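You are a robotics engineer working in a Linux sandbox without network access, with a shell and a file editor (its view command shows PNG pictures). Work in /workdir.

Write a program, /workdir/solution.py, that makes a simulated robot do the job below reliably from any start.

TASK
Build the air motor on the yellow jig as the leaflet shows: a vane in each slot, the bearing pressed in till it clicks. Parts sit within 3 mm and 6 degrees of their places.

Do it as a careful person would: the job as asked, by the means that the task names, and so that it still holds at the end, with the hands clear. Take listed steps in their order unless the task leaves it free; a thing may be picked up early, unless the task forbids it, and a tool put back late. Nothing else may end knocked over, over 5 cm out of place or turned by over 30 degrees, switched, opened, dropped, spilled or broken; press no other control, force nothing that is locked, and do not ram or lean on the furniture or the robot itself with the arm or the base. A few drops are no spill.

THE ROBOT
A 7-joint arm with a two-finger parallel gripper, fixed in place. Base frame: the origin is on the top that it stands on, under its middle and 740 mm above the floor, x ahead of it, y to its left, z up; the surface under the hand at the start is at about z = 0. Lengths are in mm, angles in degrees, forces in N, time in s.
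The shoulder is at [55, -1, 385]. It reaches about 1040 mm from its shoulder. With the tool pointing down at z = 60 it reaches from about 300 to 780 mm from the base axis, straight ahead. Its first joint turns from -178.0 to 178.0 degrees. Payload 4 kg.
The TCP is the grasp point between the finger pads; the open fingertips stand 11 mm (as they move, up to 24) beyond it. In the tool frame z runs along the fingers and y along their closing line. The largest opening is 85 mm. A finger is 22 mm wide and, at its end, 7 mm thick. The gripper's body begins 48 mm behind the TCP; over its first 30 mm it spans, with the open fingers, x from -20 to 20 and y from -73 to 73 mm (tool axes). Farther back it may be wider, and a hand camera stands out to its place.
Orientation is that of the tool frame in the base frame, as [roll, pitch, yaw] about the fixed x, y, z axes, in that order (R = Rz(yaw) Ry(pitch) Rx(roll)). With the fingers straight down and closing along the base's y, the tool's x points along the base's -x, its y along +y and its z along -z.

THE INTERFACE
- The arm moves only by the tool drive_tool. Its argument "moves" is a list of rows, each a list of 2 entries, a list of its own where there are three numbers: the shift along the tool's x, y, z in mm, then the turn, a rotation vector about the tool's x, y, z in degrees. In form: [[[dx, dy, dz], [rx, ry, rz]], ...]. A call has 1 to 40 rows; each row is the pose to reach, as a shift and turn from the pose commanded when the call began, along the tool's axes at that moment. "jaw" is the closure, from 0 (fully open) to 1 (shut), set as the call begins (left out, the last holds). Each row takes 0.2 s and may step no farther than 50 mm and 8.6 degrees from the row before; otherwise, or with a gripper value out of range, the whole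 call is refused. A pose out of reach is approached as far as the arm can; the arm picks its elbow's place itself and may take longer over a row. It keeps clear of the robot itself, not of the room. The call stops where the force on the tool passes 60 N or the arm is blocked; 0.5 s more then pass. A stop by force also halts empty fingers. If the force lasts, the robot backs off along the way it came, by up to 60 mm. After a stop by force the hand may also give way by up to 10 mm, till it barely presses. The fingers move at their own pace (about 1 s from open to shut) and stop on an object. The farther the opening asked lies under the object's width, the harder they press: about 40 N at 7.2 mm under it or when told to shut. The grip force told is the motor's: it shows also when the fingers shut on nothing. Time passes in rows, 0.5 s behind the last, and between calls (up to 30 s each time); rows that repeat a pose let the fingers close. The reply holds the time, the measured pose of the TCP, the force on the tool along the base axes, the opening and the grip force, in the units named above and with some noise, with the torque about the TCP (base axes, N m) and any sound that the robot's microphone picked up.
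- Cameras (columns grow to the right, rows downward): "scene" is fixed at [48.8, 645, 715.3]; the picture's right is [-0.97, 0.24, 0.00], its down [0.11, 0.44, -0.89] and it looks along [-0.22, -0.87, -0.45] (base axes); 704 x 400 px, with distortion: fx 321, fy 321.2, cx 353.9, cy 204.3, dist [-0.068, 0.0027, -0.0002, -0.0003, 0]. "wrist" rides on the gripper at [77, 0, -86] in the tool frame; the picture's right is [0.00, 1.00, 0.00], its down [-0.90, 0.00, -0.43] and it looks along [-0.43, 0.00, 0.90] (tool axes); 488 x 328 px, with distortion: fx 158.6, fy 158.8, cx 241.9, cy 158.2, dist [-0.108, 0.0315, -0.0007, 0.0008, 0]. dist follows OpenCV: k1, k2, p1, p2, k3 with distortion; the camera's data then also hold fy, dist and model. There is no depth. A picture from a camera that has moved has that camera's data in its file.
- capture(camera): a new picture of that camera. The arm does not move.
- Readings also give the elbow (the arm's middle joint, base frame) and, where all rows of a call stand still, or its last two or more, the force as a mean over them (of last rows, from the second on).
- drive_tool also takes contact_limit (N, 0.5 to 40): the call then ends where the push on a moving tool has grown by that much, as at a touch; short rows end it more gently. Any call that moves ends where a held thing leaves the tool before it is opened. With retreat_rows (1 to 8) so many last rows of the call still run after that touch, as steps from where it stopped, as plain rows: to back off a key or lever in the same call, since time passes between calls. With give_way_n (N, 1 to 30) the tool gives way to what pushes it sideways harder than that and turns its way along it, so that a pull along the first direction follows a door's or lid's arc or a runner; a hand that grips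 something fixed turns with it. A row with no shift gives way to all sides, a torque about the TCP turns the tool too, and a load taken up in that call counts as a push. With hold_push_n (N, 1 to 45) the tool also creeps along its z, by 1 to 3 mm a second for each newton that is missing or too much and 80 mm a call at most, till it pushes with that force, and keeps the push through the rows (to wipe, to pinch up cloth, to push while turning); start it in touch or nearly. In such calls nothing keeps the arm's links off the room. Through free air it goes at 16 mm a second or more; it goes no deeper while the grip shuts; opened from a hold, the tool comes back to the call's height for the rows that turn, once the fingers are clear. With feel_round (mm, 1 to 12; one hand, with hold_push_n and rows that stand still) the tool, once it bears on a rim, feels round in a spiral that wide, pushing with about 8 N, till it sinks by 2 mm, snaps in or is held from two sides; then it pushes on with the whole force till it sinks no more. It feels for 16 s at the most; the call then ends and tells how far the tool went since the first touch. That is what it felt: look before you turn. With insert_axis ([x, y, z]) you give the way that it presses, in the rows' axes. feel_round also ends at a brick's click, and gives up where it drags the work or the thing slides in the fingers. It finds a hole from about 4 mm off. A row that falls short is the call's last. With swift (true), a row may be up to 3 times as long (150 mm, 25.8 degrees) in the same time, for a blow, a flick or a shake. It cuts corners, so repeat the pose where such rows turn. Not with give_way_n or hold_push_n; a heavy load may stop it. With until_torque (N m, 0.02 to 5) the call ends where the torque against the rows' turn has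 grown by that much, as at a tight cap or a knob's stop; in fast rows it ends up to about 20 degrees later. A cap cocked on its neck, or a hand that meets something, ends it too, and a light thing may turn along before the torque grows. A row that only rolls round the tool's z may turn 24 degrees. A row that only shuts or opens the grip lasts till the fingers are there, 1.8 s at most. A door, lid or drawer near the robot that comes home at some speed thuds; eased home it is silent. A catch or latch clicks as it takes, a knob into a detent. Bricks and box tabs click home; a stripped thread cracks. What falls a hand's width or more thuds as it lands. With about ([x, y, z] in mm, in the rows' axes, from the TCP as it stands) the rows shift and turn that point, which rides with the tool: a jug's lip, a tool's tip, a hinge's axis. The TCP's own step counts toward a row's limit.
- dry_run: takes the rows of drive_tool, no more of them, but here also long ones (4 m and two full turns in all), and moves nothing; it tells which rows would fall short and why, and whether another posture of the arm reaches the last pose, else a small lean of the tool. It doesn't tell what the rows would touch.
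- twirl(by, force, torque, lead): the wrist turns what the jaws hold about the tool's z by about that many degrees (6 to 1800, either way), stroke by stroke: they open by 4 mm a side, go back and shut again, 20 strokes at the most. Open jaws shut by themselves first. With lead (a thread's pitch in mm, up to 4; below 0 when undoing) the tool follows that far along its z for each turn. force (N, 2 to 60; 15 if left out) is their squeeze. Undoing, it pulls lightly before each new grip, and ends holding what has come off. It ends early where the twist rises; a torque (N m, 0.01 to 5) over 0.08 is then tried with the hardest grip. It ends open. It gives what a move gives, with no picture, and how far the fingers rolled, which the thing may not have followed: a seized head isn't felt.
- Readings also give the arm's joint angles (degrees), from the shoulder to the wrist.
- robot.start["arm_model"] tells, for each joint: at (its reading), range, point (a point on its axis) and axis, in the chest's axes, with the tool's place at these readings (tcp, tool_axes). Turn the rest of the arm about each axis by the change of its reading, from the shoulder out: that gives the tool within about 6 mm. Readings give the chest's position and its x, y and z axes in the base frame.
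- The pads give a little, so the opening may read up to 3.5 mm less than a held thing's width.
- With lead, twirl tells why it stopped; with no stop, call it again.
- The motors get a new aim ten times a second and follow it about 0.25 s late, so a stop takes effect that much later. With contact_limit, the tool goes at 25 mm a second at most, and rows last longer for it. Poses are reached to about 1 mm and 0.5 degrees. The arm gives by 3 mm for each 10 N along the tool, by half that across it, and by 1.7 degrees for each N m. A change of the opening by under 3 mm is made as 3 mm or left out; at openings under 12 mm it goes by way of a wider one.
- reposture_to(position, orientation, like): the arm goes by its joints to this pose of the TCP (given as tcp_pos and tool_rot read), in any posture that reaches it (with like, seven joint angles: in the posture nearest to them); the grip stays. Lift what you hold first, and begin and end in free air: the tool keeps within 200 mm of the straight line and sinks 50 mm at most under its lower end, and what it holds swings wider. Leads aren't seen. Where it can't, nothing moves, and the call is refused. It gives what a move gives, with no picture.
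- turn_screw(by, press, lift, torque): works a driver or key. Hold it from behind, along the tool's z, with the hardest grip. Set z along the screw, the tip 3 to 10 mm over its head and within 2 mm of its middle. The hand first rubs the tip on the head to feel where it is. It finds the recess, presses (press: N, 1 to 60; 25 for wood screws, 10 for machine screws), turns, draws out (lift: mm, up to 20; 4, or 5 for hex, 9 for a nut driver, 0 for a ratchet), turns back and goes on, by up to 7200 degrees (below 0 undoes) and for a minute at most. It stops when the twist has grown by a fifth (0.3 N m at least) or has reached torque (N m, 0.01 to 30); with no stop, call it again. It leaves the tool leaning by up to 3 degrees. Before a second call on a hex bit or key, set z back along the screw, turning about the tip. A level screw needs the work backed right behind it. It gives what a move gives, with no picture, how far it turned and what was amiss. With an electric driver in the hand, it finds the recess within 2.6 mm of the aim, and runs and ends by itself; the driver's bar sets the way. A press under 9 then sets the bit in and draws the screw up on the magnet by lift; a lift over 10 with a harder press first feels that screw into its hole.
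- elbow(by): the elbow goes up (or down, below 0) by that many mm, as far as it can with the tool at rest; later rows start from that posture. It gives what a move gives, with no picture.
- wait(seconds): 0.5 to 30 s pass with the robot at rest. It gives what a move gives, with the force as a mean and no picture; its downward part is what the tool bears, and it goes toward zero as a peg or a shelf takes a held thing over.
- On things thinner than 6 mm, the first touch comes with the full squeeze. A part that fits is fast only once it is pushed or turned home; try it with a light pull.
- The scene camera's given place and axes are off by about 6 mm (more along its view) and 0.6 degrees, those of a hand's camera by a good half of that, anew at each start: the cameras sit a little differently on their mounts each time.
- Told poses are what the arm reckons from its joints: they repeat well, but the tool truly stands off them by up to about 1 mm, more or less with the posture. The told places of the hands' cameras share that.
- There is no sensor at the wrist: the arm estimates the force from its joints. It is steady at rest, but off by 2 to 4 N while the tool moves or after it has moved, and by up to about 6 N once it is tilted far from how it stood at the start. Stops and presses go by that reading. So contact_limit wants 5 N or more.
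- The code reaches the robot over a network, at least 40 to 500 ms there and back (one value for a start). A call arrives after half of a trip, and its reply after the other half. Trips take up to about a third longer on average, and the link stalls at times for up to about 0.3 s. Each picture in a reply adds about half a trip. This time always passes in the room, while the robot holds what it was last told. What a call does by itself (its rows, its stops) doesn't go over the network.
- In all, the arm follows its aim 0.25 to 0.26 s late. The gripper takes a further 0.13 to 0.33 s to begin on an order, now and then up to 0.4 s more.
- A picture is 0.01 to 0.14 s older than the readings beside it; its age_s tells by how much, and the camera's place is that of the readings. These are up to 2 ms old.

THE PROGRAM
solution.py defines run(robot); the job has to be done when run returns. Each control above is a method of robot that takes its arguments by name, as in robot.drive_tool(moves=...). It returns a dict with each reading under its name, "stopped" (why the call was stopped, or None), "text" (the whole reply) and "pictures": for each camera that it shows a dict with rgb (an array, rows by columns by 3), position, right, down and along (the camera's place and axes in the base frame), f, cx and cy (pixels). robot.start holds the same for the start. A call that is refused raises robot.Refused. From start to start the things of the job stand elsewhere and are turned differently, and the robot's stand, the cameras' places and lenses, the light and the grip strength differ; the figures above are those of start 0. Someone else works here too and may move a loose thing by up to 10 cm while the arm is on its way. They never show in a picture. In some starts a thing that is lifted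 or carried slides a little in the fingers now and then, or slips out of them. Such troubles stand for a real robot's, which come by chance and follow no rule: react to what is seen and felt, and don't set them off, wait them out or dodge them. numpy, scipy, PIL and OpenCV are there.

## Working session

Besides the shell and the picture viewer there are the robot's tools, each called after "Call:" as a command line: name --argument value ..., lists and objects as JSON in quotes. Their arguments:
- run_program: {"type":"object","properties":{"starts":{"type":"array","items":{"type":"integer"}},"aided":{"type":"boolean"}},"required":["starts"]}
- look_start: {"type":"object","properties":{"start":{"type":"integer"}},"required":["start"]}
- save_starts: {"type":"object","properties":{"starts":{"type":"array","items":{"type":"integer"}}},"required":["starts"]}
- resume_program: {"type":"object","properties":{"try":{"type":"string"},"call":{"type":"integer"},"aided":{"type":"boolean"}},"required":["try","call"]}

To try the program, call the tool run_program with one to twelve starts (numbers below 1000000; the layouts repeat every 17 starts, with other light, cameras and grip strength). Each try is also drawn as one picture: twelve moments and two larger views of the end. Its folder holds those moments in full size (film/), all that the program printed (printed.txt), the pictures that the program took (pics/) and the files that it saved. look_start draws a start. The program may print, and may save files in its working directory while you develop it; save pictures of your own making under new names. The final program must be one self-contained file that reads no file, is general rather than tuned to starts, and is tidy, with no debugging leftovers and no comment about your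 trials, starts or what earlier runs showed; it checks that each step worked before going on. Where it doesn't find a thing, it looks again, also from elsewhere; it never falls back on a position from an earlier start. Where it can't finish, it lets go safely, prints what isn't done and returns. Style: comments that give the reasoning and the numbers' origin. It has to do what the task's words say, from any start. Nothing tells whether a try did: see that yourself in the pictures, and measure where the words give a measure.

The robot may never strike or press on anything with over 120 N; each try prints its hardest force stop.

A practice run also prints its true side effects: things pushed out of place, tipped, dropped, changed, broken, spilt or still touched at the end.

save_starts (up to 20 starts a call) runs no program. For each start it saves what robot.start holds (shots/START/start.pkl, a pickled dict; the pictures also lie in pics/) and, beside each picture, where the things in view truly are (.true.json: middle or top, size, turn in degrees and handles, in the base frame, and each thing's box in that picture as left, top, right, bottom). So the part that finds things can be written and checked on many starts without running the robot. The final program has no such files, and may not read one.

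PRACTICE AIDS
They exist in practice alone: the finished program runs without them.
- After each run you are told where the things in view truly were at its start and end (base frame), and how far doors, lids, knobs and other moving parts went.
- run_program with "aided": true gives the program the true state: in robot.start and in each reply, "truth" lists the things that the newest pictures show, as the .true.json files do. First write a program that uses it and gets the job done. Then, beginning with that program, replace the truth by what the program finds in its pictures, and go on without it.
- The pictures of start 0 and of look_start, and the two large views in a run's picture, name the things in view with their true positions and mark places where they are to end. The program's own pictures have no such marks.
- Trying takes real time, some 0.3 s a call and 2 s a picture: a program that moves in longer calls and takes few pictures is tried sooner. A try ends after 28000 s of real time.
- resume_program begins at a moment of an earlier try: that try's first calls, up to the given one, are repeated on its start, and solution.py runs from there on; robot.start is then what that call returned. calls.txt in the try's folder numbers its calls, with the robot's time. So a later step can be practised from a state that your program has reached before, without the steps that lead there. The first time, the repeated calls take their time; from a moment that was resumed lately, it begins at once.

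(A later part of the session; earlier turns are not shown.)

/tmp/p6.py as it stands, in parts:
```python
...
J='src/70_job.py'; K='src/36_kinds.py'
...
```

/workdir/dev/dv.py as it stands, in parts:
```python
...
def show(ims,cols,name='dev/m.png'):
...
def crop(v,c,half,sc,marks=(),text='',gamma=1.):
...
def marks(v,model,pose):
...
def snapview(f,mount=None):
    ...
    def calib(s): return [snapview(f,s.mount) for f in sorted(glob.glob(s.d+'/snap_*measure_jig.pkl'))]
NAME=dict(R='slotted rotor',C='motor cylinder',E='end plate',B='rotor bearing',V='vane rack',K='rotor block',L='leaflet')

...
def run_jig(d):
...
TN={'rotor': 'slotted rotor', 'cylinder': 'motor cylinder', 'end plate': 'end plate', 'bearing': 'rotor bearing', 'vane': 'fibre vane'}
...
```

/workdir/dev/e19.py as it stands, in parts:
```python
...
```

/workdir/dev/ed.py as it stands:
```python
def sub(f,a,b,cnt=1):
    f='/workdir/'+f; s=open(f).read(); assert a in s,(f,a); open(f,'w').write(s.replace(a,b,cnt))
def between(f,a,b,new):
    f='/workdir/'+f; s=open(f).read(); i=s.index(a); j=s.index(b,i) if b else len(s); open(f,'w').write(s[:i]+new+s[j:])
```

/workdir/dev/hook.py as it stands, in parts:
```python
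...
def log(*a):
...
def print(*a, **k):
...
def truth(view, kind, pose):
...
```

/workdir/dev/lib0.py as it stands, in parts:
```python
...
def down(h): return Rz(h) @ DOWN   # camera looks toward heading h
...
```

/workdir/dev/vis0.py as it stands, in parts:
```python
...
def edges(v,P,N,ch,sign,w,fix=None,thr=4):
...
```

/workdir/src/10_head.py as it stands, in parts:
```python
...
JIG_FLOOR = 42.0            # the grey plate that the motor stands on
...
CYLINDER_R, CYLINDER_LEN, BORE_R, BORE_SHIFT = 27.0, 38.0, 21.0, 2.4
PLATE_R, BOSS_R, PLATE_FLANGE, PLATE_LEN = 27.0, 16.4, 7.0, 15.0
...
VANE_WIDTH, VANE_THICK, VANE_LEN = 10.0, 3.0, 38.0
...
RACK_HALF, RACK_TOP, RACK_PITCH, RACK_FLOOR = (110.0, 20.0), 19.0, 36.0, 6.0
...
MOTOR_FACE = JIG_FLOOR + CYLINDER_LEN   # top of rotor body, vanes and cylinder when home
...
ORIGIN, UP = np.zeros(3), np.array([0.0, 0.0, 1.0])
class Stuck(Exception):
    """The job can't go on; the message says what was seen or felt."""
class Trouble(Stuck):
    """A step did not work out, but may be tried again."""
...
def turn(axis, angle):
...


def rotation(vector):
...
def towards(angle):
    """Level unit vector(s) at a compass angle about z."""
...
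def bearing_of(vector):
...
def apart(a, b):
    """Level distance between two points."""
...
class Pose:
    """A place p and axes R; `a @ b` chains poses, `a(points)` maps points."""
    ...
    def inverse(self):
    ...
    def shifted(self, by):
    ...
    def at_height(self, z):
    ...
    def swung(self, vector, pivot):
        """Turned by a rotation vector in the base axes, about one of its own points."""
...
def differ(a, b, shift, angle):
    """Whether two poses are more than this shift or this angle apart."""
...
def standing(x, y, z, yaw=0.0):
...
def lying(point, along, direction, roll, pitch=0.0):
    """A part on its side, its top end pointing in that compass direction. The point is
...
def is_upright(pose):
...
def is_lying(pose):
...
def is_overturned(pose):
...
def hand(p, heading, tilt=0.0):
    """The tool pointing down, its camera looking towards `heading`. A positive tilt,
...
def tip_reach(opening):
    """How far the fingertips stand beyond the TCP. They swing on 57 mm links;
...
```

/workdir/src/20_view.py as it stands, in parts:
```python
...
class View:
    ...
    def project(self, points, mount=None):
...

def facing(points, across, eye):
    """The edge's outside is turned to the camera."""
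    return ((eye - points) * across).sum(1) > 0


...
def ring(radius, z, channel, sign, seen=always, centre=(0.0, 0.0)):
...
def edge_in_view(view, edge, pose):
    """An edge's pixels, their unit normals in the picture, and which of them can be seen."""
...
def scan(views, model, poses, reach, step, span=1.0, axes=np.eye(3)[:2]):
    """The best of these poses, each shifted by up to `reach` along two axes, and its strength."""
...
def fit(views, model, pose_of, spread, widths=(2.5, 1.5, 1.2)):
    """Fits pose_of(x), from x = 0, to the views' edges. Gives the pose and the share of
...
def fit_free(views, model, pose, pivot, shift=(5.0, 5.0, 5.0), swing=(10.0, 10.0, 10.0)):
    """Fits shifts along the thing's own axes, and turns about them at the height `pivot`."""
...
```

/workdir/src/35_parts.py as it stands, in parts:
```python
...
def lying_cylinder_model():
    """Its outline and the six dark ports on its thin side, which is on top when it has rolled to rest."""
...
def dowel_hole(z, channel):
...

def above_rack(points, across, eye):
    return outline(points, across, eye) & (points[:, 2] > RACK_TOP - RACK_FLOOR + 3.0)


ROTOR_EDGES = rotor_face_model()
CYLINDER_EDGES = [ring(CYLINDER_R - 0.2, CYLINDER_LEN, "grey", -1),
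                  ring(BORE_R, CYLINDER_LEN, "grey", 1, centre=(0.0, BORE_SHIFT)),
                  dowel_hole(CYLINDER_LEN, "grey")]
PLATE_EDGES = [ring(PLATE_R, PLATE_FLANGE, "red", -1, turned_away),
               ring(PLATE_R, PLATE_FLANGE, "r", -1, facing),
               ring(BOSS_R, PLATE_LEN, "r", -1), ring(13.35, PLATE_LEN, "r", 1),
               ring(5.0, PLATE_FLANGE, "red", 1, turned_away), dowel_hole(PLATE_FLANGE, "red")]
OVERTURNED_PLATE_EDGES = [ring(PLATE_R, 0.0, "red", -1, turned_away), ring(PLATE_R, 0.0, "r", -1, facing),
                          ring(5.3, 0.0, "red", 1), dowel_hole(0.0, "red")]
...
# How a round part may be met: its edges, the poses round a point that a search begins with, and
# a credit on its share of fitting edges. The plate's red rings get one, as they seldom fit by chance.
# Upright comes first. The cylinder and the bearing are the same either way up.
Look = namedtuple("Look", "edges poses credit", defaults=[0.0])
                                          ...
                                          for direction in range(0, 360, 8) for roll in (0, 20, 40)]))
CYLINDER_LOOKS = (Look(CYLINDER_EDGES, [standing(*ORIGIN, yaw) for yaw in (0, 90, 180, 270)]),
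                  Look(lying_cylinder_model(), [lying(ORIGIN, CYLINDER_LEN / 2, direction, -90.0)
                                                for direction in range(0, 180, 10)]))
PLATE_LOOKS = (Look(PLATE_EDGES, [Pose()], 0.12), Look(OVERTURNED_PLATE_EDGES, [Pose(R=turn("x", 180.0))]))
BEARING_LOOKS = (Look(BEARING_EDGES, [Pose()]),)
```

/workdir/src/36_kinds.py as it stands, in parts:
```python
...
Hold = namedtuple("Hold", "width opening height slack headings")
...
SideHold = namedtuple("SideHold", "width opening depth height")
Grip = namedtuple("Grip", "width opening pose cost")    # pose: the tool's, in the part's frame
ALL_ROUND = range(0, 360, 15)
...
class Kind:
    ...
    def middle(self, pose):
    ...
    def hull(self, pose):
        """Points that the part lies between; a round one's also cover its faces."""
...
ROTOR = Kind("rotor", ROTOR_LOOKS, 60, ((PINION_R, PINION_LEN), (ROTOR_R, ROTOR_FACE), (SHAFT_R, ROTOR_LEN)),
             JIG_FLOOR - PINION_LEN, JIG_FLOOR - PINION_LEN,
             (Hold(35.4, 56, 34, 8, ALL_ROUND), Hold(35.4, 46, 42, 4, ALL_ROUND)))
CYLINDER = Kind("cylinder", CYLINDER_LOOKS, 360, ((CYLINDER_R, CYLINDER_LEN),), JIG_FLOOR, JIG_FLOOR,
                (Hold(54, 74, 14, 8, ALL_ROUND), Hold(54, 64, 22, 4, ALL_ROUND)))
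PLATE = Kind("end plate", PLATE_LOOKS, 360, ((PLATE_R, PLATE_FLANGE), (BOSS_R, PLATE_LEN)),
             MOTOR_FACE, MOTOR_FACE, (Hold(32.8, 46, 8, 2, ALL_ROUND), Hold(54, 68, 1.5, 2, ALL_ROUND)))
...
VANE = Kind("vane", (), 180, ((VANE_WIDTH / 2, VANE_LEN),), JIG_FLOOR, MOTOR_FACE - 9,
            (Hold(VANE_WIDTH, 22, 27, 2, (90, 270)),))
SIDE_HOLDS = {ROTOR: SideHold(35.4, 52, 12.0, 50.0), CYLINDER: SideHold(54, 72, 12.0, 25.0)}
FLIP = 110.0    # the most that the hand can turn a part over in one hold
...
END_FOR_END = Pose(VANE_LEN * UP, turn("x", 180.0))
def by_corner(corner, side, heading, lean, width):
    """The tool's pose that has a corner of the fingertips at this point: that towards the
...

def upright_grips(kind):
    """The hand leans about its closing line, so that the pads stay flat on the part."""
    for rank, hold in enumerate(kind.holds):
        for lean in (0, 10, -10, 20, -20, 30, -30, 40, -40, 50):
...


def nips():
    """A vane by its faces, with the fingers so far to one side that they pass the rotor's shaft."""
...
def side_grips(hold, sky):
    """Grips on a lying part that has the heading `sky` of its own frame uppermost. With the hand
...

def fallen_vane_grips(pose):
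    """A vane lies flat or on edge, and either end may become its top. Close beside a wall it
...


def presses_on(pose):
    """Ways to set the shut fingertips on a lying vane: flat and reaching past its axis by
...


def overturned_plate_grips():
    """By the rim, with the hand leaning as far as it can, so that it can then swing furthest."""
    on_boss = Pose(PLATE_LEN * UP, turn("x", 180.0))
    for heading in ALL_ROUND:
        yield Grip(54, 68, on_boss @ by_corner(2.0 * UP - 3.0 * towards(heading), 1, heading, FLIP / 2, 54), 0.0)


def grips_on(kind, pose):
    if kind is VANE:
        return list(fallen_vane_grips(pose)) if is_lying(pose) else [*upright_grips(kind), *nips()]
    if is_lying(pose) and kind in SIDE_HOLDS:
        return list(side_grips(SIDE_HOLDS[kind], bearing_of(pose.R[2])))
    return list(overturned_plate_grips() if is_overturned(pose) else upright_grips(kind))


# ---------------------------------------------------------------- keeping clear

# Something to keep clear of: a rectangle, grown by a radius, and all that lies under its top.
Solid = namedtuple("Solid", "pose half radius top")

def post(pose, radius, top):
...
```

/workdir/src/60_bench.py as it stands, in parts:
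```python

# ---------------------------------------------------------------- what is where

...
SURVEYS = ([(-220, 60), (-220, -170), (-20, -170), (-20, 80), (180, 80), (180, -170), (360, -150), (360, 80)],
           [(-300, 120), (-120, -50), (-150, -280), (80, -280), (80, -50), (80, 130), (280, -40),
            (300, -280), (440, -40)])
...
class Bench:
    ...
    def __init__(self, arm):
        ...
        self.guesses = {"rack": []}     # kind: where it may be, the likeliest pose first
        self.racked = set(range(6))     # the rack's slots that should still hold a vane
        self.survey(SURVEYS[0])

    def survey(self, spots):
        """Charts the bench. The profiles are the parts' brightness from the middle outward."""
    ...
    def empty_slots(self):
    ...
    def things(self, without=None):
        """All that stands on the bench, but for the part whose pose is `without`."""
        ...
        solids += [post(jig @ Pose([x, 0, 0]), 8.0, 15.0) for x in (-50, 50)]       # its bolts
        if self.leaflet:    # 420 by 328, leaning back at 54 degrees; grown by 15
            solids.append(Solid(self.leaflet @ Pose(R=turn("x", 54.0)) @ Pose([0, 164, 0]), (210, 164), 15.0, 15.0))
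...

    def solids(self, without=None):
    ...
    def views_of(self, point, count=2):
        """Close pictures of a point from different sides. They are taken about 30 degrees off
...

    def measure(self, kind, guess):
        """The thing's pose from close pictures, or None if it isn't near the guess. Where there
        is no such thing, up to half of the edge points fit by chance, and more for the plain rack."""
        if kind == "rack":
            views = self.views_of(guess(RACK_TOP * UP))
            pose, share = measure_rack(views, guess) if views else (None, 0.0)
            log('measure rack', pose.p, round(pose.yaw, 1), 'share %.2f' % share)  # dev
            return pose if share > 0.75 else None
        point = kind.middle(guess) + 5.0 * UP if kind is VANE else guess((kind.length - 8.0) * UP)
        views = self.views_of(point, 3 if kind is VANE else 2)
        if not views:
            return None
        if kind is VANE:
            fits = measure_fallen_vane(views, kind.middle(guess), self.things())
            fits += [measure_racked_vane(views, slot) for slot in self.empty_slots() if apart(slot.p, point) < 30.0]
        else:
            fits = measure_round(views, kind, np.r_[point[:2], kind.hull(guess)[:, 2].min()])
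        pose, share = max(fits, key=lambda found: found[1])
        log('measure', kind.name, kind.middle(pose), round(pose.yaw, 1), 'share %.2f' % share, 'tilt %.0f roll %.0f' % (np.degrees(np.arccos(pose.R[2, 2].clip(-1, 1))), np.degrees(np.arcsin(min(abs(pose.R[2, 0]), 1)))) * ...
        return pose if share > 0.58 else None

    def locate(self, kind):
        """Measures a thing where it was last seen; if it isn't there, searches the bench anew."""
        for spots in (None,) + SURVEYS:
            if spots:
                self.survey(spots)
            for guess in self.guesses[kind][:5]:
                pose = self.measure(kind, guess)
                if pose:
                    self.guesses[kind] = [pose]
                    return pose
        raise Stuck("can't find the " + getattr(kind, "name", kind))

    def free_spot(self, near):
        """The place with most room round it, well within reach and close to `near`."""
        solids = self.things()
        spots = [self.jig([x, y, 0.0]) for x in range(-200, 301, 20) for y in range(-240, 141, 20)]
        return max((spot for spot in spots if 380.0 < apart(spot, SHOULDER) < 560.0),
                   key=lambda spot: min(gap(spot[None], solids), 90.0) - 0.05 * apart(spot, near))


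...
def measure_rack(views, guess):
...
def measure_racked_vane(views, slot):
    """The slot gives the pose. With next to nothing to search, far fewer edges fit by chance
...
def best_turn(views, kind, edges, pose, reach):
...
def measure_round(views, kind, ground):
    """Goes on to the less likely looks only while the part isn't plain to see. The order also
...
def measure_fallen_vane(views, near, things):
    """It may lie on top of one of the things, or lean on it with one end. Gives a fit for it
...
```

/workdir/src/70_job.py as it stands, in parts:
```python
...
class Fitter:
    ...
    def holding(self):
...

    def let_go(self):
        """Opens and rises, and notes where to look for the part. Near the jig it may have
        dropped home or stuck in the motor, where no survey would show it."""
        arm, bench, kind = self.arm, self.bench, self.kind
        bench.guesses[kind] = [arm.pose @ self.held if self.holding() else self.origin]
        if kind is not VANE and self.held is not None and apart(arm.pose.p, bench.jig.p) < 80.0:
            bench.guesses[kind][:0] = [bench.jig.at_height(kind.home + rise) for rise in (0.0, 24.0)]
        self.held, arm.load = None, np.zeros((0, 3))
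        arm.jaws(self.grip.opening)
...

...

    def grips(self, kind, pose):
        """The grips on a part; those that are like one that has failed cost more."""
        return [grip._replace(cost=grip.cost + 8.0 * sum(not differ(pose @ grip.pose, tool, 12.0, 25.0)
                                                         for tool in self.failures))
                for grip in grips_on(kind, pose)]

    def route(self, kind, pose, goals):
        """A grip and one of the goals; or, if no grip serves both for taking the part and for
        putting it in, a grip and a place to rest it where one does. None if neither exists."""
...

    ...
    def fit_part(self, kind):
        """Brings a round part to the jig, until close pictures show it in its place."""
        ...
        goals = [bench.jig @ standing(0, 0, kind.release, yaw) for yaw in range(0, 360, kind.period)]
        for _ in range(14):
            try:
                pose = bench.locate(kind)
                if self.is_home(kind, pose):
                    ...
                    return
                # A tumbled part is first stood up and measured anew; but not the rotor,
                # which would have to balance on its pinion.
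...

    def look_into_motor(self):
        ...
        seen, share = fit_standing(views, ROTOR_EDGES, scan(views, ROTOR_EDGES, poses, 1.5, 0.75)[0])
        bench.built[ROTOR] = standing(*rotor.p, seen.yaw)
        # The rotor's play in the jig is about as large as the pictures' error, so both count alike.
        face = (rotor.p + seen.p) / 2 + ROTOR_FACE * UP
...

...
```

```bash
cd /workdir && cp -r src dev/src_v3 && python3 - <<'E'
exec(open('dev/ed.py').read())
sub('src/20_view.py','''def facing(points, across, eye):''','''def overhead(points, across, eye):
    """The camera is at least 27 degrees over the face; seen flatter, its edges run together."""
    return eye[2] - points[:, 2] > 0.45 * np.linalg.norm(eye - points, axis=1)


def facing(points, across, eye):''')
between('src/35_parts.py','CYLINDER_EDGES = [','PLATE_EDGES = [','''CYLINDER_EDGES = [ring(CYLINDER_R - 0.2, CYLINDER_LEN, "grey", -1, overhead),
                  ring(BORE_R, CYLINDER_LEN, "grey", 1, overhead, centre=(0.0, BORE_SHIFT)),
                  dowel_hole(CYLINDER_LEN, "grey")._replace(seen=overhead)]
''')
sub('src/35_parts.py','''def above_rack(''','''def level_or_hung(length, yaws):
    """A ring that has dropped on the rotor's shaft hangs there at 30 to 45 degrees."""
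    leans = [ORIGIN, *38.0 * towards(np.arange(0.0, 360.0, 30.0))]
    return [standing(*ORIGIN, yaw).swung(lean, length / 2 * UP) for yaw in yaws for lean in leans]


def above_rack(''')
sub('src/35_parts.py','Look(CYLINDER_EDGES, [standing(*ORIGIN, yaw) for yaw in (0, 90, 180, 270)])','Look(CYLINDER_EDGES, level_or_hung(CYLINDER_LEN, (0, 120, 240)))')
sub('src/35_parts.py','''PLATE_LOOKS = (Look(PLATE_EDGES, [Pose()], 0.12), Look(OVERTURNED_PLATE_EDGES, [Pose(R=turn("x", 180.0))]))''','''PLATE_LOOKS = (Look(PLATE_EDGES, level_or_hung(PLATE_LEN, (0,)), 0.12),
               Look(OVERTURNED_PLATE_EDGES, [Pose(R=turn("x", 180.0))]))''')
E
cat > dev/t45.py <<'E'
exec(open('/workdir/dev/dv.py').read())
part=int(sys.argv[1])
cases=[('038_start0',CYLINDER,30),('038_start0',CYLINDER,32),('038_start2',CYLINDER,42),('038_start2',CYLINDER,44),('038_start2',CYLINDER,46),('038_start5',CYLINDER,29),('038_start5',CYLINDER,31),('038_start7',CYLINDER,48),('038_start7',CYLINDER,50),
 ('038_start12',CYLINDER,50),('038_start8',CYLINDER,29),('038_start8',CYLINDER,31),('036_start7',PLATE,99),('036_start7',PLATE,101),('038_start10',CYLINDER,42),('038_start10',CYLINDER,44),('038_start12',PLATE,60),('038_start8',PLATE,41)]
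for i,(d,k,n) in enumerate(cases):
    if i%2!=part: continue
    d='runs/'+d; J=run_jig(d); V=[snapview(glob.glob(f'{d}/snap_{m:03d}*')[0]) for m in (n-1,n)]
    T=[t for v in V for t in v.truth if t['name']==TN[k.name]]; t=T[0] if T else dict(centre=[0,0,0],tilt=-1,yaw=0); t0=time.time()
    for rise in (0,24):
        F=measure_round(V,k,J((k.home+rise)*UP)); p,s=max(F,key=lambda f:f[1])
        print(d[5:],n,k.name,'true',J.inverse()(t['centre']).round(),t['tilt'],'rise',rise,'-> %.2f e%.1f t%.0f'%(s,np.linalg.norm(k.middle(p)-t['centre']),np.degrees(np.arccos(p.R[2,2].clip(-1,1)))),[round(s,2) for _,s in F],'%.0fs'%(time.time()-t0),flush=True)
E
(timeout 560 python3 dev/t45.py 0 > /tmp/a.txt 2>&1 &) ; timeout 560 python3 dev/t45.py 1 > /tmp/b.txt 2>&1; sleep 10; sort /tmp/a.txt /tmp/b.txt
```

```text
036_start7 101 end plate true [ 3.  8. 99.] 30 rise 0 -> 0.67 e2.0 t27 [0.28, 0.3, 0.31, 0.39, 0.67, 0.3, 0.42] 10s
036_start7 101 end plate true [ 3.  8. 99.] 30 rise 24 -> 0.51 e3.8 t29 [0.26, 0.21, 0.22, 0.38, 0.51, 0.22, 0.15] 18s
036_start7 99 end plate true [ 3.  8. 99.] 30 rise 0 -> 0.60 e1.0 t25 [0.24, 0.28, 0.25, 0.35, 0.6, 0.29, 0.34] 8s
036_start7 99 end plate true [ 3.  8. 99.] 30 rise 24 -> 0.34 e11.6 t0 [0.22, 0.23, 0.23, 0.34, 0.28, 0.17, 0.17] 16s
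038_start0 30 cylinder true [ 11. -19.  86.] 45 rise 0 -> 0.49 e1.6 t46 [0.24, 0.22, 0.23, 0.0, 0.49, 0.34, 0.34] 9s
038_start0 30 cylinder true [ 11. -19.  86.] 45 rise 24 -> 0.34 e8.0 t52 [0.2, 0.18, 0.22, 0.16, 0.11, 0.28, 0.34] 16s
038_start0 32 cylinder true [ 11. -19.  86.] 45 rise 0 -> 0.34 e6.2 t90 [0.18, 0.23, 0.21, 0.0, 0.23, 0.34, 0.34] 8s
038_start0 32 cylinder true [ 11. -19.  86.] 45 rise 24 -> 0.38 e7.4 t90 [0.19, 0.18, 0.19, 0.23, 0.11, 0.38, 0.32] 16s
038_start10 44 cylinder true [-80. 177.  27.] 90 rise 0 -> 0.41 e201.2 t90 [0.37, 0.24, 0.22, 0.41, 0.31, 0.41, 0.4] 7s
038_start10 44 cylinder true [-80. 177.  27.] 90 rise 24 -> 0.33 e233.2 t90 [0.16, 0.15, 0.19, 0.25, 0.15, 0.33, 0.28] 14s
038_start12 50 cylinder true [13. 11. 82.] 41 rise 0 -> 0.66 e1.6 t41 [0.3, 0.26, 0.25, 0.28, 0.66, 0.47, 0.28] 6s
038_start12 50 cylinder true [13. 11. 82.] 41 rise 24 -> 0.36 e11.9 t90 [0.13, 0.12, 0.11, 0.0, -0.1, 0.36, 0.28] 12s
038_start2 42 cylinder true [ 5. 11. 85.] 40 rise 0 -> 0.75 e0.8 t41 [0.26, 0.25, 0.19, 0.27, 0.75] 5s
038_start2 42 cylinder true [ 5. 11. 85.] 40 rise 24 -> 0.75 e0.8 t41 [0.24, 0.16, 0.16, 0.28, 0.75] 9s
038_start2 44 cylinder true [ 5. 11. 85.] 40 rise 0 -> 0.78 e0.7 t40 [0.26, 0.23, 0.18, 0.29, 0.78] 6s
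038_start2 44 cylinder true [ 5. 11. 85.] 40 rise 24 -> 0.45 e2.3 t42 [0.22, 0.16, 0.16, 0.29, 0.45, 0.4, 0.34] 13s
038_start2 46 cylinder true [ 5. 11. 85.] 41 rise 0 -> 0.55 e5.7 t37 [0.25, 0.23, 0.28, 0.25, 0.55, 0.45, 0.37] 8s
038_start2 46 cylinder true [ 5. 11. 85.] 41 rise 24 -> 0.53 e3.6 t90 [0.18, 0.16, 0.17, 0.0, 0.41, 0.53, 0.36] 17s
038_start5 29 cylinder true [-9. -9. 88.] 36 rise 0 -> 0.79 e2.4 t36 [0.32, 0.22, 0.21, 0.17, 0.79] 4s
038_start5 29 cylinder true [-9. -9. 88.] 36 rise 24 -> 0.79 e2.3 t36 [0.21, 0.19, 0.16, 0.18, 0.79] 7s
038_start5 31 cylinder true [-9. -9. 88.] 36 rise 0 -> 0.53 e2.3 t39 [0.26, 0.29, 0.26, 0.21, 0.53, 0.42, 0.23] 11s
038_start5 31 cylinder true [-9. -9. 88.] 36 rise 24 -> 0.79 e1.3 t36 [0.21, 0.22, 0.17, 0.2, 0.79] 17s
038_start7 48 cylinder true [ 1. 13. 85.] 41 rise 0 -> 0.51 e16.1 t90 [0.21, 0.18, 0.17, 0.21, 0.5, 0.51, 0.48] 7s
038_start7 48 cylinder true [ 1. 13. 85.] 41 rise 24 -> 0.30 e21.4 t90 [0.17, 0.19, 0.15, 0.18, 0.18, 0.3, 0.23] 13s
038_start7 50 cylinder true [ 1. 13. 85.] 41 rise 0 -> 0.50 e13.4 t90 [0.26, 0.24, 0.26, 0.21, 0.27, 0.5, 0.33] 14s
038_start7 50 cylinder true [ 1. 13. 85.] 41 rise 24 -> 0.44 e9.4 t90 [0.2, 0.18, 0.16, 0.16, 0.07, 0.44, 0.32] 29s
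038_start8 29 cylinder true [-7. -0. 98.] 5 rise 0 -> 0.42 e3.8 t90 [0.34, 0.27, 0.24, 0.21, 0.1, 0.42, 0.33] 20s
038_start8 29 cylinder true [-7. -0. 98.] 5 rise 24 -> 0.84 e0.4 t4 [0.35, 0.31, 0.42, 0.58, 0.84] 25s
038_start8 31 cylinder true [-7. -0. 98.] 5 rise 0 -> 0.37 e6.5 t134 [0.29, 0.3, 0.31, 0.26, 0.18, 0.31, 0.37] 7s
038_start8 31 cylinder true [-7. -0. 98.] 5 rise 24 -> 0.87 e0.6 t4 [0.34, 0.46, 0.73, 0.69, 0.87] 11s
038_start8 41 end plate true [-13. 129.   8.] 180 rise 0 -> 0.36 e173.5 t0 [0.24, 0.24, 0.21, 0.36, 0.3, 0.21, 0.13] 8s
038_start8 41 end plate true [-13. 129.   8.] 180 rise 24 -> 0.41 e195.8 t0 [0.19, 0.13, 0.13, 0.41, 0.34, 0.16, 0.09] 18s
```

```bash
cd /workdir && python3 - <<'E'
exec(open('dev/ed.py').read())
between('src/35_parts.py','CYLINDER_LOOKS = ','PLATE_LOOKS = ','''CYLINDER_LOOKS = (Look(CYLINDER_EDGES, level_or_hung(CYLINDER_LEN, (0, 120, 240))),
                  Look(lying_cylinder_model(), [lying(ORIGIN, CYLINDER_LEN / 2, direction, -90.0)
                                                for direction in range(0, 180, 10)]))
''')
E
cat > dev/t46.py <<'E'
exec(open('/workdir/dev/dv.py').read())
cases=[('038_start0',30),('038_start0',32),('038_start2',42),('038_start2',46),('038_start5',29),('038_start5',31),('038_start7',48),('038_start7',50),('038_start12',50)]
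L=lying_cylinder_model(); ims=[]
for d,n in cases:
    d='runs/'+d; J=run_jig(d); V=[snapview(glob.glob(f'{d}/snap_{m:03d}*')[0]) for m in (n-1,n)]
    t=[t for v in V for t in v.truth if t['name']=='motor cylinder'][0]; c=np.array(t['centre'],float)
    poses=[Pose(c,turn('z',a)@turn('y',t['tilt'])@turn('z',b))@Pose(-19*UP) for a in range(0,360,6) for b in (0,90,180,270)]
    p,s=scan(V,CYLINDER_EDGES+L,poses,1.5,1.5,span=1.5); p=best_turn(V,CYLINDER,CYLINDER_EDGES+L,p,1.5)
    p,sh=fit_free(V,CYLINDER_EDGES+L,p,19.)
    f=lambda E:fit(V,E,lambda x:p.shifted(x),(.01,.01,.01))[1]
    print(d[5:],n,'all %.2f face %.2f side %.2f'%(sh,f(CYLINDER_EDGES),f(L)),['%.2f/%d'%(f([e]),sum(edge_in_view(v,e,p)[2].sum() for v in V)) for e in CYLINDER_EDGES+L])
    if n in (30,48): ims+=[crop(v,v.project(c),48,3.2,marks(v,CYLINDER_EDGES+L,p),gamma=.75) for v in V]
show(ims,4)
E
python3 dev/t46.py
```

```text
038_start0 30 all 0.75 face 0.79 side 0.74 ['0.85/120', '0.74/120', '0.33/28', '0.85/82', '0.53/52', '0.30/28', '0.35/28']
038_start0 32 all 0.82 face 0.82 side 0.83 ['0.87/120', '0.77/120', '0.40/28', '0.91/104', '0.52/52', '0.42/30', '0.48/30']
038_start2 42 all 0.82 face 0.87 side 0.69 ['0.72/120', '1.00/120', '0.45/28', '0.00/0', '0.67/52', '0.27/27', '0.28/27']
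038_start2 46 all 0.75 face 0.82 side 0.72 ['0.67/64', '0.93/60', '0.37/25', '0.00/0', '0.57/46', '0.40/32', '0.35/32']
038_start5 29 all 0.84 face 0.86 side 0.80 ['0.83/60', '0.90/60', '0.18/14', '0.00/0', '0.75/52', '0.50/33', '0.32/33']
038_start5 31 all 0.86 face 0.90 side 0.81 ['0.82/60', '0.98/60', '0.22/14', '0.00/0', '0.72/52', '0.50/33', '0.38/33']
038_start7 48 all 0.61 face 0.68 side 0.53 ['0.35/60', '0.98/60', '0.18/14', '0.00/0', '0.52/52', '0.28/33', '0.23/33']
038_start7 50 all 0.63 face 0.71 side 0.53 ['0.45/60', '0.98/60', '0.15/14', '0.00/0', '0.45/52', '0.33/33', '0.27/33']
038_start12 50 all 0.73 face 0.77 side 0.67 ['0.63/120', '0.89/120', '0.40/28', '0.67/78', '0.62/52', '0.20/28', '0.40/28']
```

View /workdir/dev/m.png

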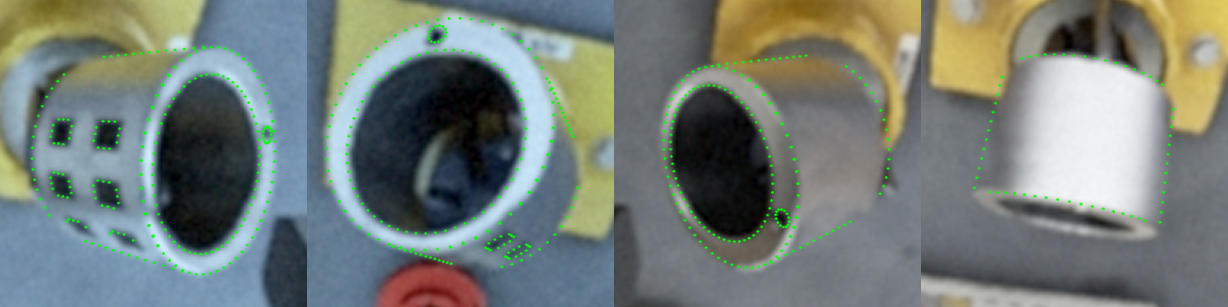

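```bash
cd /workdir && python3 - <<'E'
exec(open('dev/ed.py').read())
between('src/35_parts.py','def level_or_hung','def above_rack','''def level_or_hung(*yaws):
    """A ring that has dropped on the rotor's shaft hangs there at 30 to 45 degrees."""
    return [Pose(R=rotation(lean) @ turn("z", yaw))
            for lean in (ORIGIN, *38.0 * towards(np.arange(0.0, 360.0, 30.0))) for yaw in yaws]


''')
sub('src/35_parts.py','level_or_hung(CYLINDER_LEN, (0, 120, 240)))','level_or_hung(0, 120, 240), 0.1)')
sub('src/35_parts.py','''PLATE_LOOKS = (Look(PLATE_EDGES, level_or_hung(PLATE_LEN, (0,)), 0.12),
               Look(''','''PLATE_LOOKS = (Look(PLATE_EDGES, level_or_hung(0), 0.12),
               Look(''')
sub('src/35_parts.py',"a credit on its share of fitting edges. The plate's red rings get one, as they seldom fit by chance.","a credit on its share of fitting edges, for faces whose wide rings seldom fit by chance.")
E
(timeout 560 python3 dev/t45.py 0 > /tmp/a.txt 2>&1 &) ; timeout 560 python3 dev/t45.py 1 > /tmp/b.txt 2>&1; sleep 15; sort /tmp/a.txt /tmp/b.txt | cut -c1-150
```

```text
036_start7 101 end plate true [ 3.  8. 99.] 30 rise 0 -> 0.67 e1.9 t27 [0.28, 0.3, 0.31, 0.38, 0.67, 0.3, 0.42] 9s
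036_start7 101 end plate true [ 3.  8. 99.] 30 rise 24 -> 0.51 e3.8 t29 [0.26, 0.21, 0.22, 0.38, 0.51, 0.22, 0.15] 20s
036_start7 99 end plate true [ 3.  8. 99.] 30 rise 0 -> 0.58 e1.0 t25 [0.24, 0.28, 0.25, 0.38, 0.58, 0.29, 0.34] 8s
036_start7 99 end plate true [ 3.  8. 99.] 30 rise 24 -> 0.34 e11.6 t0 [0.22, 0.23, 0.23, 0.34, 0.28, 0.17, 0.17] 17s
038_start0 30 cylinder true [ 11. -19.  86.] 45 rise 0 -> 0.80 e1.0 t45 [0.24, 0.22, 0.23, 0.1, 0.8] 4s
038_start0 30 cylinder true [ 11. -19.  86.] 45 rise 24 -> 0.34 e8.0 t52 [0.2, 0.18, 0.22, 0.1, 0.29, 0.28, 0.34] 11s
038_start0 32 cylinder true [ 11. -19.  86.] 45 rise 0 -> 0.81 e0.4 t46 [0.18, 0.23, 0.21, 0.1, 0.81] 5s
038_start0 32 cylinder true [ 11. -19.  86.] 45 rise 24 -> 0.38 e7.4 t90 [0.19, 0.18, 0.19, 0.1, 0.27, 0.38, 0.32] 13s
038_start10 42 cylinder true [-80. 166.  27.] 90 rise 0 -> 0.45 e207.6 t0 [0.21, 0.22, 0.18, 0.45, 0.4, 0.35, 0.28] 8s
038_start10 42 cylinder true [-80. 166.  27.] 90 rise 24 -> 0.29 e189.8 t90 [0.14, 0.18, 0.14, 0.28, 0.18, 0.29, 0.24] 17s
038_start10 44 cylinder true [-80. 177.  27.] 90 rise 0 -> 0.43 e219.1 t0 [0.37, 0.24, 0.22, 0.43, 0.4, 0.41, 0.4] 8s
038_start10 44 cylinder true [-80. 177.  27.] 90 rise 24 -> 0.36 e215.5 t90 [0.16, 0.15, 0.19, 0.36, 0.22, 0.33, 0.28] 16s
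038_start12 50 cylinder true [13. 11. 82.] 41 rise 0 -> 0.76 e1.6 t41 [0.3, 0.26, 0.25, 0.38, 0.76] 6s
038_start12 50 cylinder true [13. 11. 82.] 41 rise 24 -> 0.36 e11.9 t90 [0.13, 0.12, 0.11, 0.1, 0.3, 0.36, 0.28] 14s
038_start12 60 end plate true [  9. 172.   8.] 180 rise 0 -> 0.36 e204.2 t0 [0.16, 0.22, 0.12, 0.36, 0.23, 0.07, -0.02] 9s
038_start12 60 end plate true [  9. 172.   8.] 180 rise 24 -> 0.24 e206.4 t90 [0.16, 0.11, 0.07, 0.24, 0.2, 0.07, -0.02] 19s
038_start2 42 cylinder true [ 5. 11. 85.] 40 rise 0 -> 0.85 e0.8 t41 [0.26, 0.25, 0.19, 0.38, 0.85] 5s
038_start2 42 cylinder true [ 5. 11. 85.] 40 rise 24 -> 0.85 e0.8 t41 [0.24, 0.16, 0.16, 0.38, 0.85] 11s
038_start2 44 cylinder true [ 5. 11. 85.] 40 rise 0 -> 0.88 e0.7 t40 [0.26, 0.23, 0.18, 0.39, 0.88] 6s
038_start2 44 cylinder true [ 5. 11. 85.] 40 rise 24 -> 0.40 e6.2 t90 [0.22, 0.16, 0.16, 0.1, 0.27, 0.4, 0.34] 14s
038_start2 46 cylinder true [ 5. 11. 85.] 41 rise 0 -> 0.53 e2.8 t38 [0.25, 0.23, 0.28, 0.38, 0.53, 0.45, 0.37] 8s
038_start2 46 cylinder true [ 5. 11. 85.] 41 rise 24 -> 0.56 e38.0 t47 [0.18, 0.16, 0.17, 0.1, 0.56, 0.53, 0.36] 15s
038_start5 29 cylinder true [-9. -9. 88.] 36 rise 0 -> 0.45 e9.3 t90 [0.32, 0.22, 0.21, 0.26, 0.4, 0.45, 0.31] 8s
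038_start5 29 cylinder true [-9. -9. 88.] 36 rise 24 -> 0.90 e2.3 t36 [0.21, 0.19, 0.16, 0.31, 0.9] 12s
038_start5 31 cylinder true [-9. -9. 88.] 36 rise 0 -> 0.90 e1.2 t36 [0.26, 0.29, 0.26, 0.3, 0.9] 6s
038_start5 31 cylinder true [-9. -9. 88.] 36 rise 24 -> 0.90 e1.2 t36 [0.21, 0.22, 0.17, 0.3, 0.9] 12s
038_start7 48 cylinder true [ 1. 13. 85.] 41 rise 0 -> 0.51 e16.1 t90 [0.21, 0.18, 0.17, 0.25, 0.28, 0.51, 0.48] 8s
038_start7 48 cylinder true [ 1. 13. 85.] 41 rise 24 -> 0.30 e21.4 t90 [0.17, 0.19, 0.15, 0.26, 0.21, 0.3, 0.23] 16s
038_start7 50 cylinder true [ 1. 13. 85.] 41 rise 0 -> 0.50 e13.4 t90 [0.26, 0.24, 0.26, 0.27, 0.28, 0.5, 0.33] 10s
038_start7 50 cylinder true [ 1. 13. 85.] 41 rise 24 -> 0.44 e9.4 t90 [0.2, 0.18, 0.16, 0.28, 0.35, 0.44, 0.32] 19s
038_start8 29 cylinder true [-7. -0. 98.] 5 rise 0 -> 0.42 e3.8 t90 [0.34, 0.27, 0.24, 0.36, 0.37, 0.42, 0.33] 8s
038_start8 29 cylinder true [-7. -0. 98.] 5 rise 24 -> 0.94 e0.4 t4 [0.35, 0.31, 0.42, 0.68, 0.94] 13s
038_start8 31 cylinder true [-7. -0. 98.] 5 rise 0 -> 0.37 e6.5 t134 [0.29, 0.3, 0.31, 0.31, 0.31, 0.31, 0.37] 8s
038_start8 31 cylinder true [-7. -0. 98.] 5 rise 24 -> 0.97 e0.6 t4 [0.34, 0.46, 0.73, 0.79, 0.97] 13s
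038_start8 41 end plate true [-13. 129.   8.] 180 rise 0 -> 0.37 e173.5 t0 [0.24, 0.24, 0.21, 0.37, 0.3, 0.21, 0.13] 9s
038_start8 41 end plate true [-13. 129.   8.] 180 rise 24 -> 0.26 e178.4 t90 [0.19, 0.13, 0.13, 0.26, 0.25, 0.16, 0.09] 18s
```

```bash
cd /workdir && python3 - <<'E'
exec(open('dev/ed.py').read())
f='src/36_kinds.py'
sub(f,'def upright_grips(kind):','def upright_grips(holds):')
sub(f,'enumerate(kind.holds)','enumerate(holds)')
between(f,'def fallen_vane_grips','def presses_on','''def end_grips(middle, sky, depth, offset=0.0):
    """Grips on the end faces of a lying vane, cylinder or rotor body, which are all as long.
    They work close beside a wall, but only for moving the part into the open."""
    flat = Pose(middle * UP, np.c_[towards(sky + 90.0), UP, towards(sky)])
    for heading in (0.0, 180.0):
        yield Grip(VANE_LEN, VANE_LEN + 10.0, flat @ hand([offset, 0.0, tip_reach(VANE_LEN) - depth], heading),
                   3.0 + abs(offset) / 3)


def lying_round_grips(kind, pose):
    """On the end faces the fingertips stay 8 above the axis, to clear the rotor's pinion."""
    sky = bearing_of(pose.R[2])
    yield from side_grips(SIDE_HOLDS[kind], sky)
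    for lean in (0, 20, -20, 40, -40):
        yield from end_grips(max(kind.sections)[1] - CYLINDER_LEN / 2, sky + lean, -8.0)


def fallen_vane_grips(pose):
    """A vane lies flat or on edge, and either end may become its top."""
    sky = 90.0 * round(bearing_of(pose.R[2]) / 90.0)
    width, depth = (VANE_WIDTH, VANE_THICK / 2 - 0.4) if sky % 180 else (VANE_THICK, VANE_WIDTH / 2 - 1.5)
    for grip in side_grips(SideHold(width, width + 11.0, depth, VANE_LEN - 3.5), sky):
        yield grip
        yield grip._replace(pose=END_FOR_END @ standing(0, 0, 0, -2 * sky) @ grip.pose)
    for offset in (0.0, -5.0, 5.0, -9.0, 9.0):
        yield from end_grips(VANE_LEN / 2, sky, depth, offset)


''')
between(f,'def overturned_plate_grips','# ------','''def overturned_plate_grips():
    """By the rim: with the hand leaning as far as it can, so that it can then swing furthest;
    or, to bring the plate to where there is room for that, like an upright part."""
    on_boss = Pose(PLATE_LEN * UP, turn("x", 180.0))
    for heading in ALL_ROUND:
        yield Grip(54, 68, on_boss @ by_corner(2.0 * UP - 3.0 * towards(heading), 1, heading, FLIP / 2, 54), 0.0)
    for grip in upright_grips([Hold(54, 68, 3, 2, ALL_ROUND)]):
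        yield grip._replace(pose=on_boss @ grip.pose)


def grips_on(kind, pose):
    if kind is VANE:
        return list(fallen_vane_grips(pose)) if is_lying(pose) else [*upright_grips(kind.holds), *nips()]
    if is_lying(pose) and kind in SIDE_HOLDS:
        return list(lying_round_grips(kind, pose))
    return list(overturned_plate_grips() if is_overturned(pose) else upright_grips(kind.holds))


''')
f='src/60_bench.py'
sub(f,'''        self.racked = set(range(6))     # the rack's slots that should still hold a vane
''','''        self.racked = set(range(6))     # the rack's slots that should still hold a vane
        self.left_at_jig = False        # a round part has left the hand there and not been seen since
''')
sub(f,'''        if self.leaflet:    # 420''','''        if self.left_at_jig:        # it may hang on the rotor or stand on top of it
            solids.append(post(jig, 55.0, MOTOR_FACE + CYLINDER_LEN + 4.0))
        if self.leaflet:    # 420''')
between(f,'    def measure(self, kind, guess):','    def free_spot','''    def measure(self, kind, guess):
        """The thing's pose from close pictures, or None if it isn't near the guess. Where there
        is no such thing, up to half of the edge points fit by chance, and more for the plain rack.
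        A round part that fits about that well is looked at again, from more sides."""
        if kind == "rack":
            views = self.views_of(guess(RACK_TOP * UP))
            pose, share = measure_rack(views, guess) if views else (None, 0.0)
            log('measure rack', pose.p, round(pose.yaw, 1), 'share %.2f' % share)  # dev
            return pose if share > 0.75 else None
        point = kind.middle(guess) + 5.0 * UP if kind is VANE else guess((kind.length - 8.0) * UP)
        for count in (3,) if kind is VANE else (2, 4):
            views = self.views_of(point, count)
            if not views:
                return None
            if kind is VANE:
                fits = measure_fallen_vane(views, kind.middle(guess), self.things())
                fits += [measure_racked_vane(views, slot) for slot in self.empty_slots() if apart(slot.p, point) < 30.0]
            else:
                fits = measure_round(views, kind, np.r_[point[:2], kind.hull(guess)[:, 2].min()])
            pose, share = max(fits, key=lambda found: found[1])
            log('measure', kind.name, kind.middle(pose), round(pose.yaw, 1), 'share %.2f' % share, 'tilt %.0f roll %.0f' % (np.degrees(np.arccos(pose.R[2, 2].clip(-1, 1))), np.degrees(np.arcsin(min(abs(pose.R[2, 0]), 1)))) * int(pose.R[2, 2] < .999), truth(views[-1], kind, pose), [round(s, 2) for p, s in fits])  # dev
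            if not 0.42 < share <= 0.58:
                break
        return pose if share > 0.58 else None

    def locate(self, kind):
        """Measures a thing where it was last seen; if it isn't there, searches the bench anew.
        A part that is home in the motor, or stuck above that, would show in no survey."""
        on_jig = [self.jig.at_height(kind.home + rise) for rise in (0.0, 24.0) if self.left_at_jig]
        for spots in (None,) + SURVEYS:
            if spots:
                self.survey(spots)
            guesses = self.guesses[kind][:5]
            for guess in guesses + on_jig if spots else on_jig + guesses:
                pose = self.measure(kind, guess)
                if pose:
                    self.guesses[kind], self.left_at_jig = [pose], False
                    return pose
        raise Stuck("can't find the " + getattr(kind, "name", kind))

''')
f='src/70_job.py'
between(f,'    def let_go(self):','        self.held, arm.load = None','''    def let_go(self):
        """Opens and rises, and notes where to look for the part."""
        arm, bench, kind = self.arm, self.bench, self.kind
        bench.guesses[kind] = [arm.pose @ self.held if self.holding() else self.origin]
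        bench.left_at_jig = kind is not VANE and self.held is not None and apart(arm.pose.p, bench.jig.p) < 80.0
''')
between(f,'    def grips(self, kind, pose):','    def route(','''    def grips(self, kind, pose):
        """The grips on a part. Those like one that has failed cost more; so do those whose
        closing line slopes, as the hand comes straight down."""
        def extra(tool):
            return 8.0 * sum(not differ(tool, other, 12.0, 25.0) for other in self.failures) + 40.0 * abs(tool.R[2, 1])
        return [grip._replace(cost=grip.cost + extra(pose @ grip.pose)) for grip in grips_on(kind, pose)]

''')
sub(f,'''        for _ in range(14):
            try:
                pose = bench.locate(kind)''','''        for attempt in range(14):
            try:
                pose = bench.locate(kind)''')
sub(f,'''                # A tumbled part is first stood up''','''                if kind is CYLINDER and attempt and is_upright(pose) and pose.p[2] < JIG_FLOOR:
                    bench.guesses[ROTOR] = [bench.built.pop(ROTOR)]     # a fall may have knocked it out
                    self.fit_part(ROTOR)
                # A tumbled part is first stood up''')
sub(f,'''        bench.built[ROTOR] = standing(*rotor.p, seen.yaw)
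''','''        if share < 0.45:
            raise Trouble("the rotor's slots can't be made out")
        bench.built[ROTOR] = standing(*rotor.p, seen.yaw)
''')
E
grep -n "upright_grips(" src/*.py dev/hook.py; dev/mk.sh dev/e19.py
```

```text
src/36_kinds.py:75:def upright_grips(holds):
src/36_kinds.py:156:    for grip in upright_grips([Hold(54, 68, 3, 2, ALL_ROUND)]):
src/36_kinds.py:162:        return list(fallen_vane_grips(pose)) if is_lying(pose) else [*upright_grips(kind.holds), *nips()]
src/36_kinds.py:165:    return list(overturned_plate_grips() if is_overturned(pose) else upright_grips(kind.holds))
built
```

```bash
cd /workdir && ls && ls dev | head -100 && cat dev/e19.py && wc -l src/*.py && cat dev/mk.sh dev/final.sh
```

```text
__pycache__
dev
pics
runs
shots
solution.py
src
start0
dv.py
e1.py
e10.py
e11.py
e12.py
e13.py
e14.py
e15.py
e16.py
e17.py
e18.py
e19.py
e2.py
e3.py
e4.py
e5.py
e6.py
e7.py
e8.py
e9.py
ed.py
final.sh
fix1.pkl
hook.py
joints.py
lay.py
lib0.py
lib1.py
m.png
m1.png
mk.sh
mont.py
mount1.pkl
moved.py
moved2.py
ov.py
ov_s.png
ov_w.png
prof.pkl
radii.py
src_v1
src_v2
src_v3
strays.pkl
sum.py
sum2.py
t1.py
t10.py
t11.py
t12.py
t13.py
t14.py
t15.py
t16.py
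t17.py
t18.py
t19.py
t2.py
t20.py
t21.py
t22.py
t23.py
t24.py
t25.py
t26.py
t27.py
t28.py
t29.py
t3.py
t30.py
t31.py
t32.py
t33.py
t34.py
t35.py
t36.py
t37.py
t38.py
t39.py
t4.py
t40.py
t41.py
t42.py
t43.py
t44.py
t45.py
t46.py
t5.py
t6.py
t7.py
t8.py
vis0.py
# drops each round part once from carrying height over the motor; no vanes
import random
_bring = Fitter.bring
def _bring2(self, kind, pose, route):
    a, B = self.arm, self.bench
    if not hasattr(self, 'rng'): self.rng = random.Random(int(B.jig.p[0] * 1000) + 5); self.did = set()
    rng = self.rng
    if kind is VANE or kind in self.did or not route or apart(route[1].p, B.jig.p) > 1: return _bring(self, kind, pose, route)
    self.did.add(kind)
    off = rng.uniform(4, 22) * towards(rng.uniform(0, 360))
    grip, goal = route
    self.take(kind, pose, grip); self.carry(goal.shifted(off))
    log('DROP at %s-%.0f' % (kind.name[:3], np.linalg.norm(off))); a.jaws(grip.opening); self.back_out()
    raise Trouble('dropped')
Fitter.bring = _bring2
Fitter.fit_vanes = lambda self: None
  191 src/10_head.py
  277 src/20_view.py
   94 src/30_jig.py
  104 src/35_parts.py
  217 src/36_kinds.py
   98 src/37_chart.py
  201 src/40_arm.py
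   56 src/50_setup.py
  254 src/60_bench.py
  452 src/70_job.py
 1944 total
#!/bin/bash
# usage: mk.sh [experiment file]  -> solution.py with dev hooks
cd /workdir; cat src/[1-8]*.py dev/hook.py $1 > solution.py; python3 -m py_compile solution.py && echo built
#!/bin/bash
# final build: no dev lines, no hook
cd /workdir; cat src/[1-8]*.py | grep -v '# dev$' > solution.py; python3 -m py_compile solution.py && echo built final; grep -n 'log(\|truth\|# dev' solution.py
```

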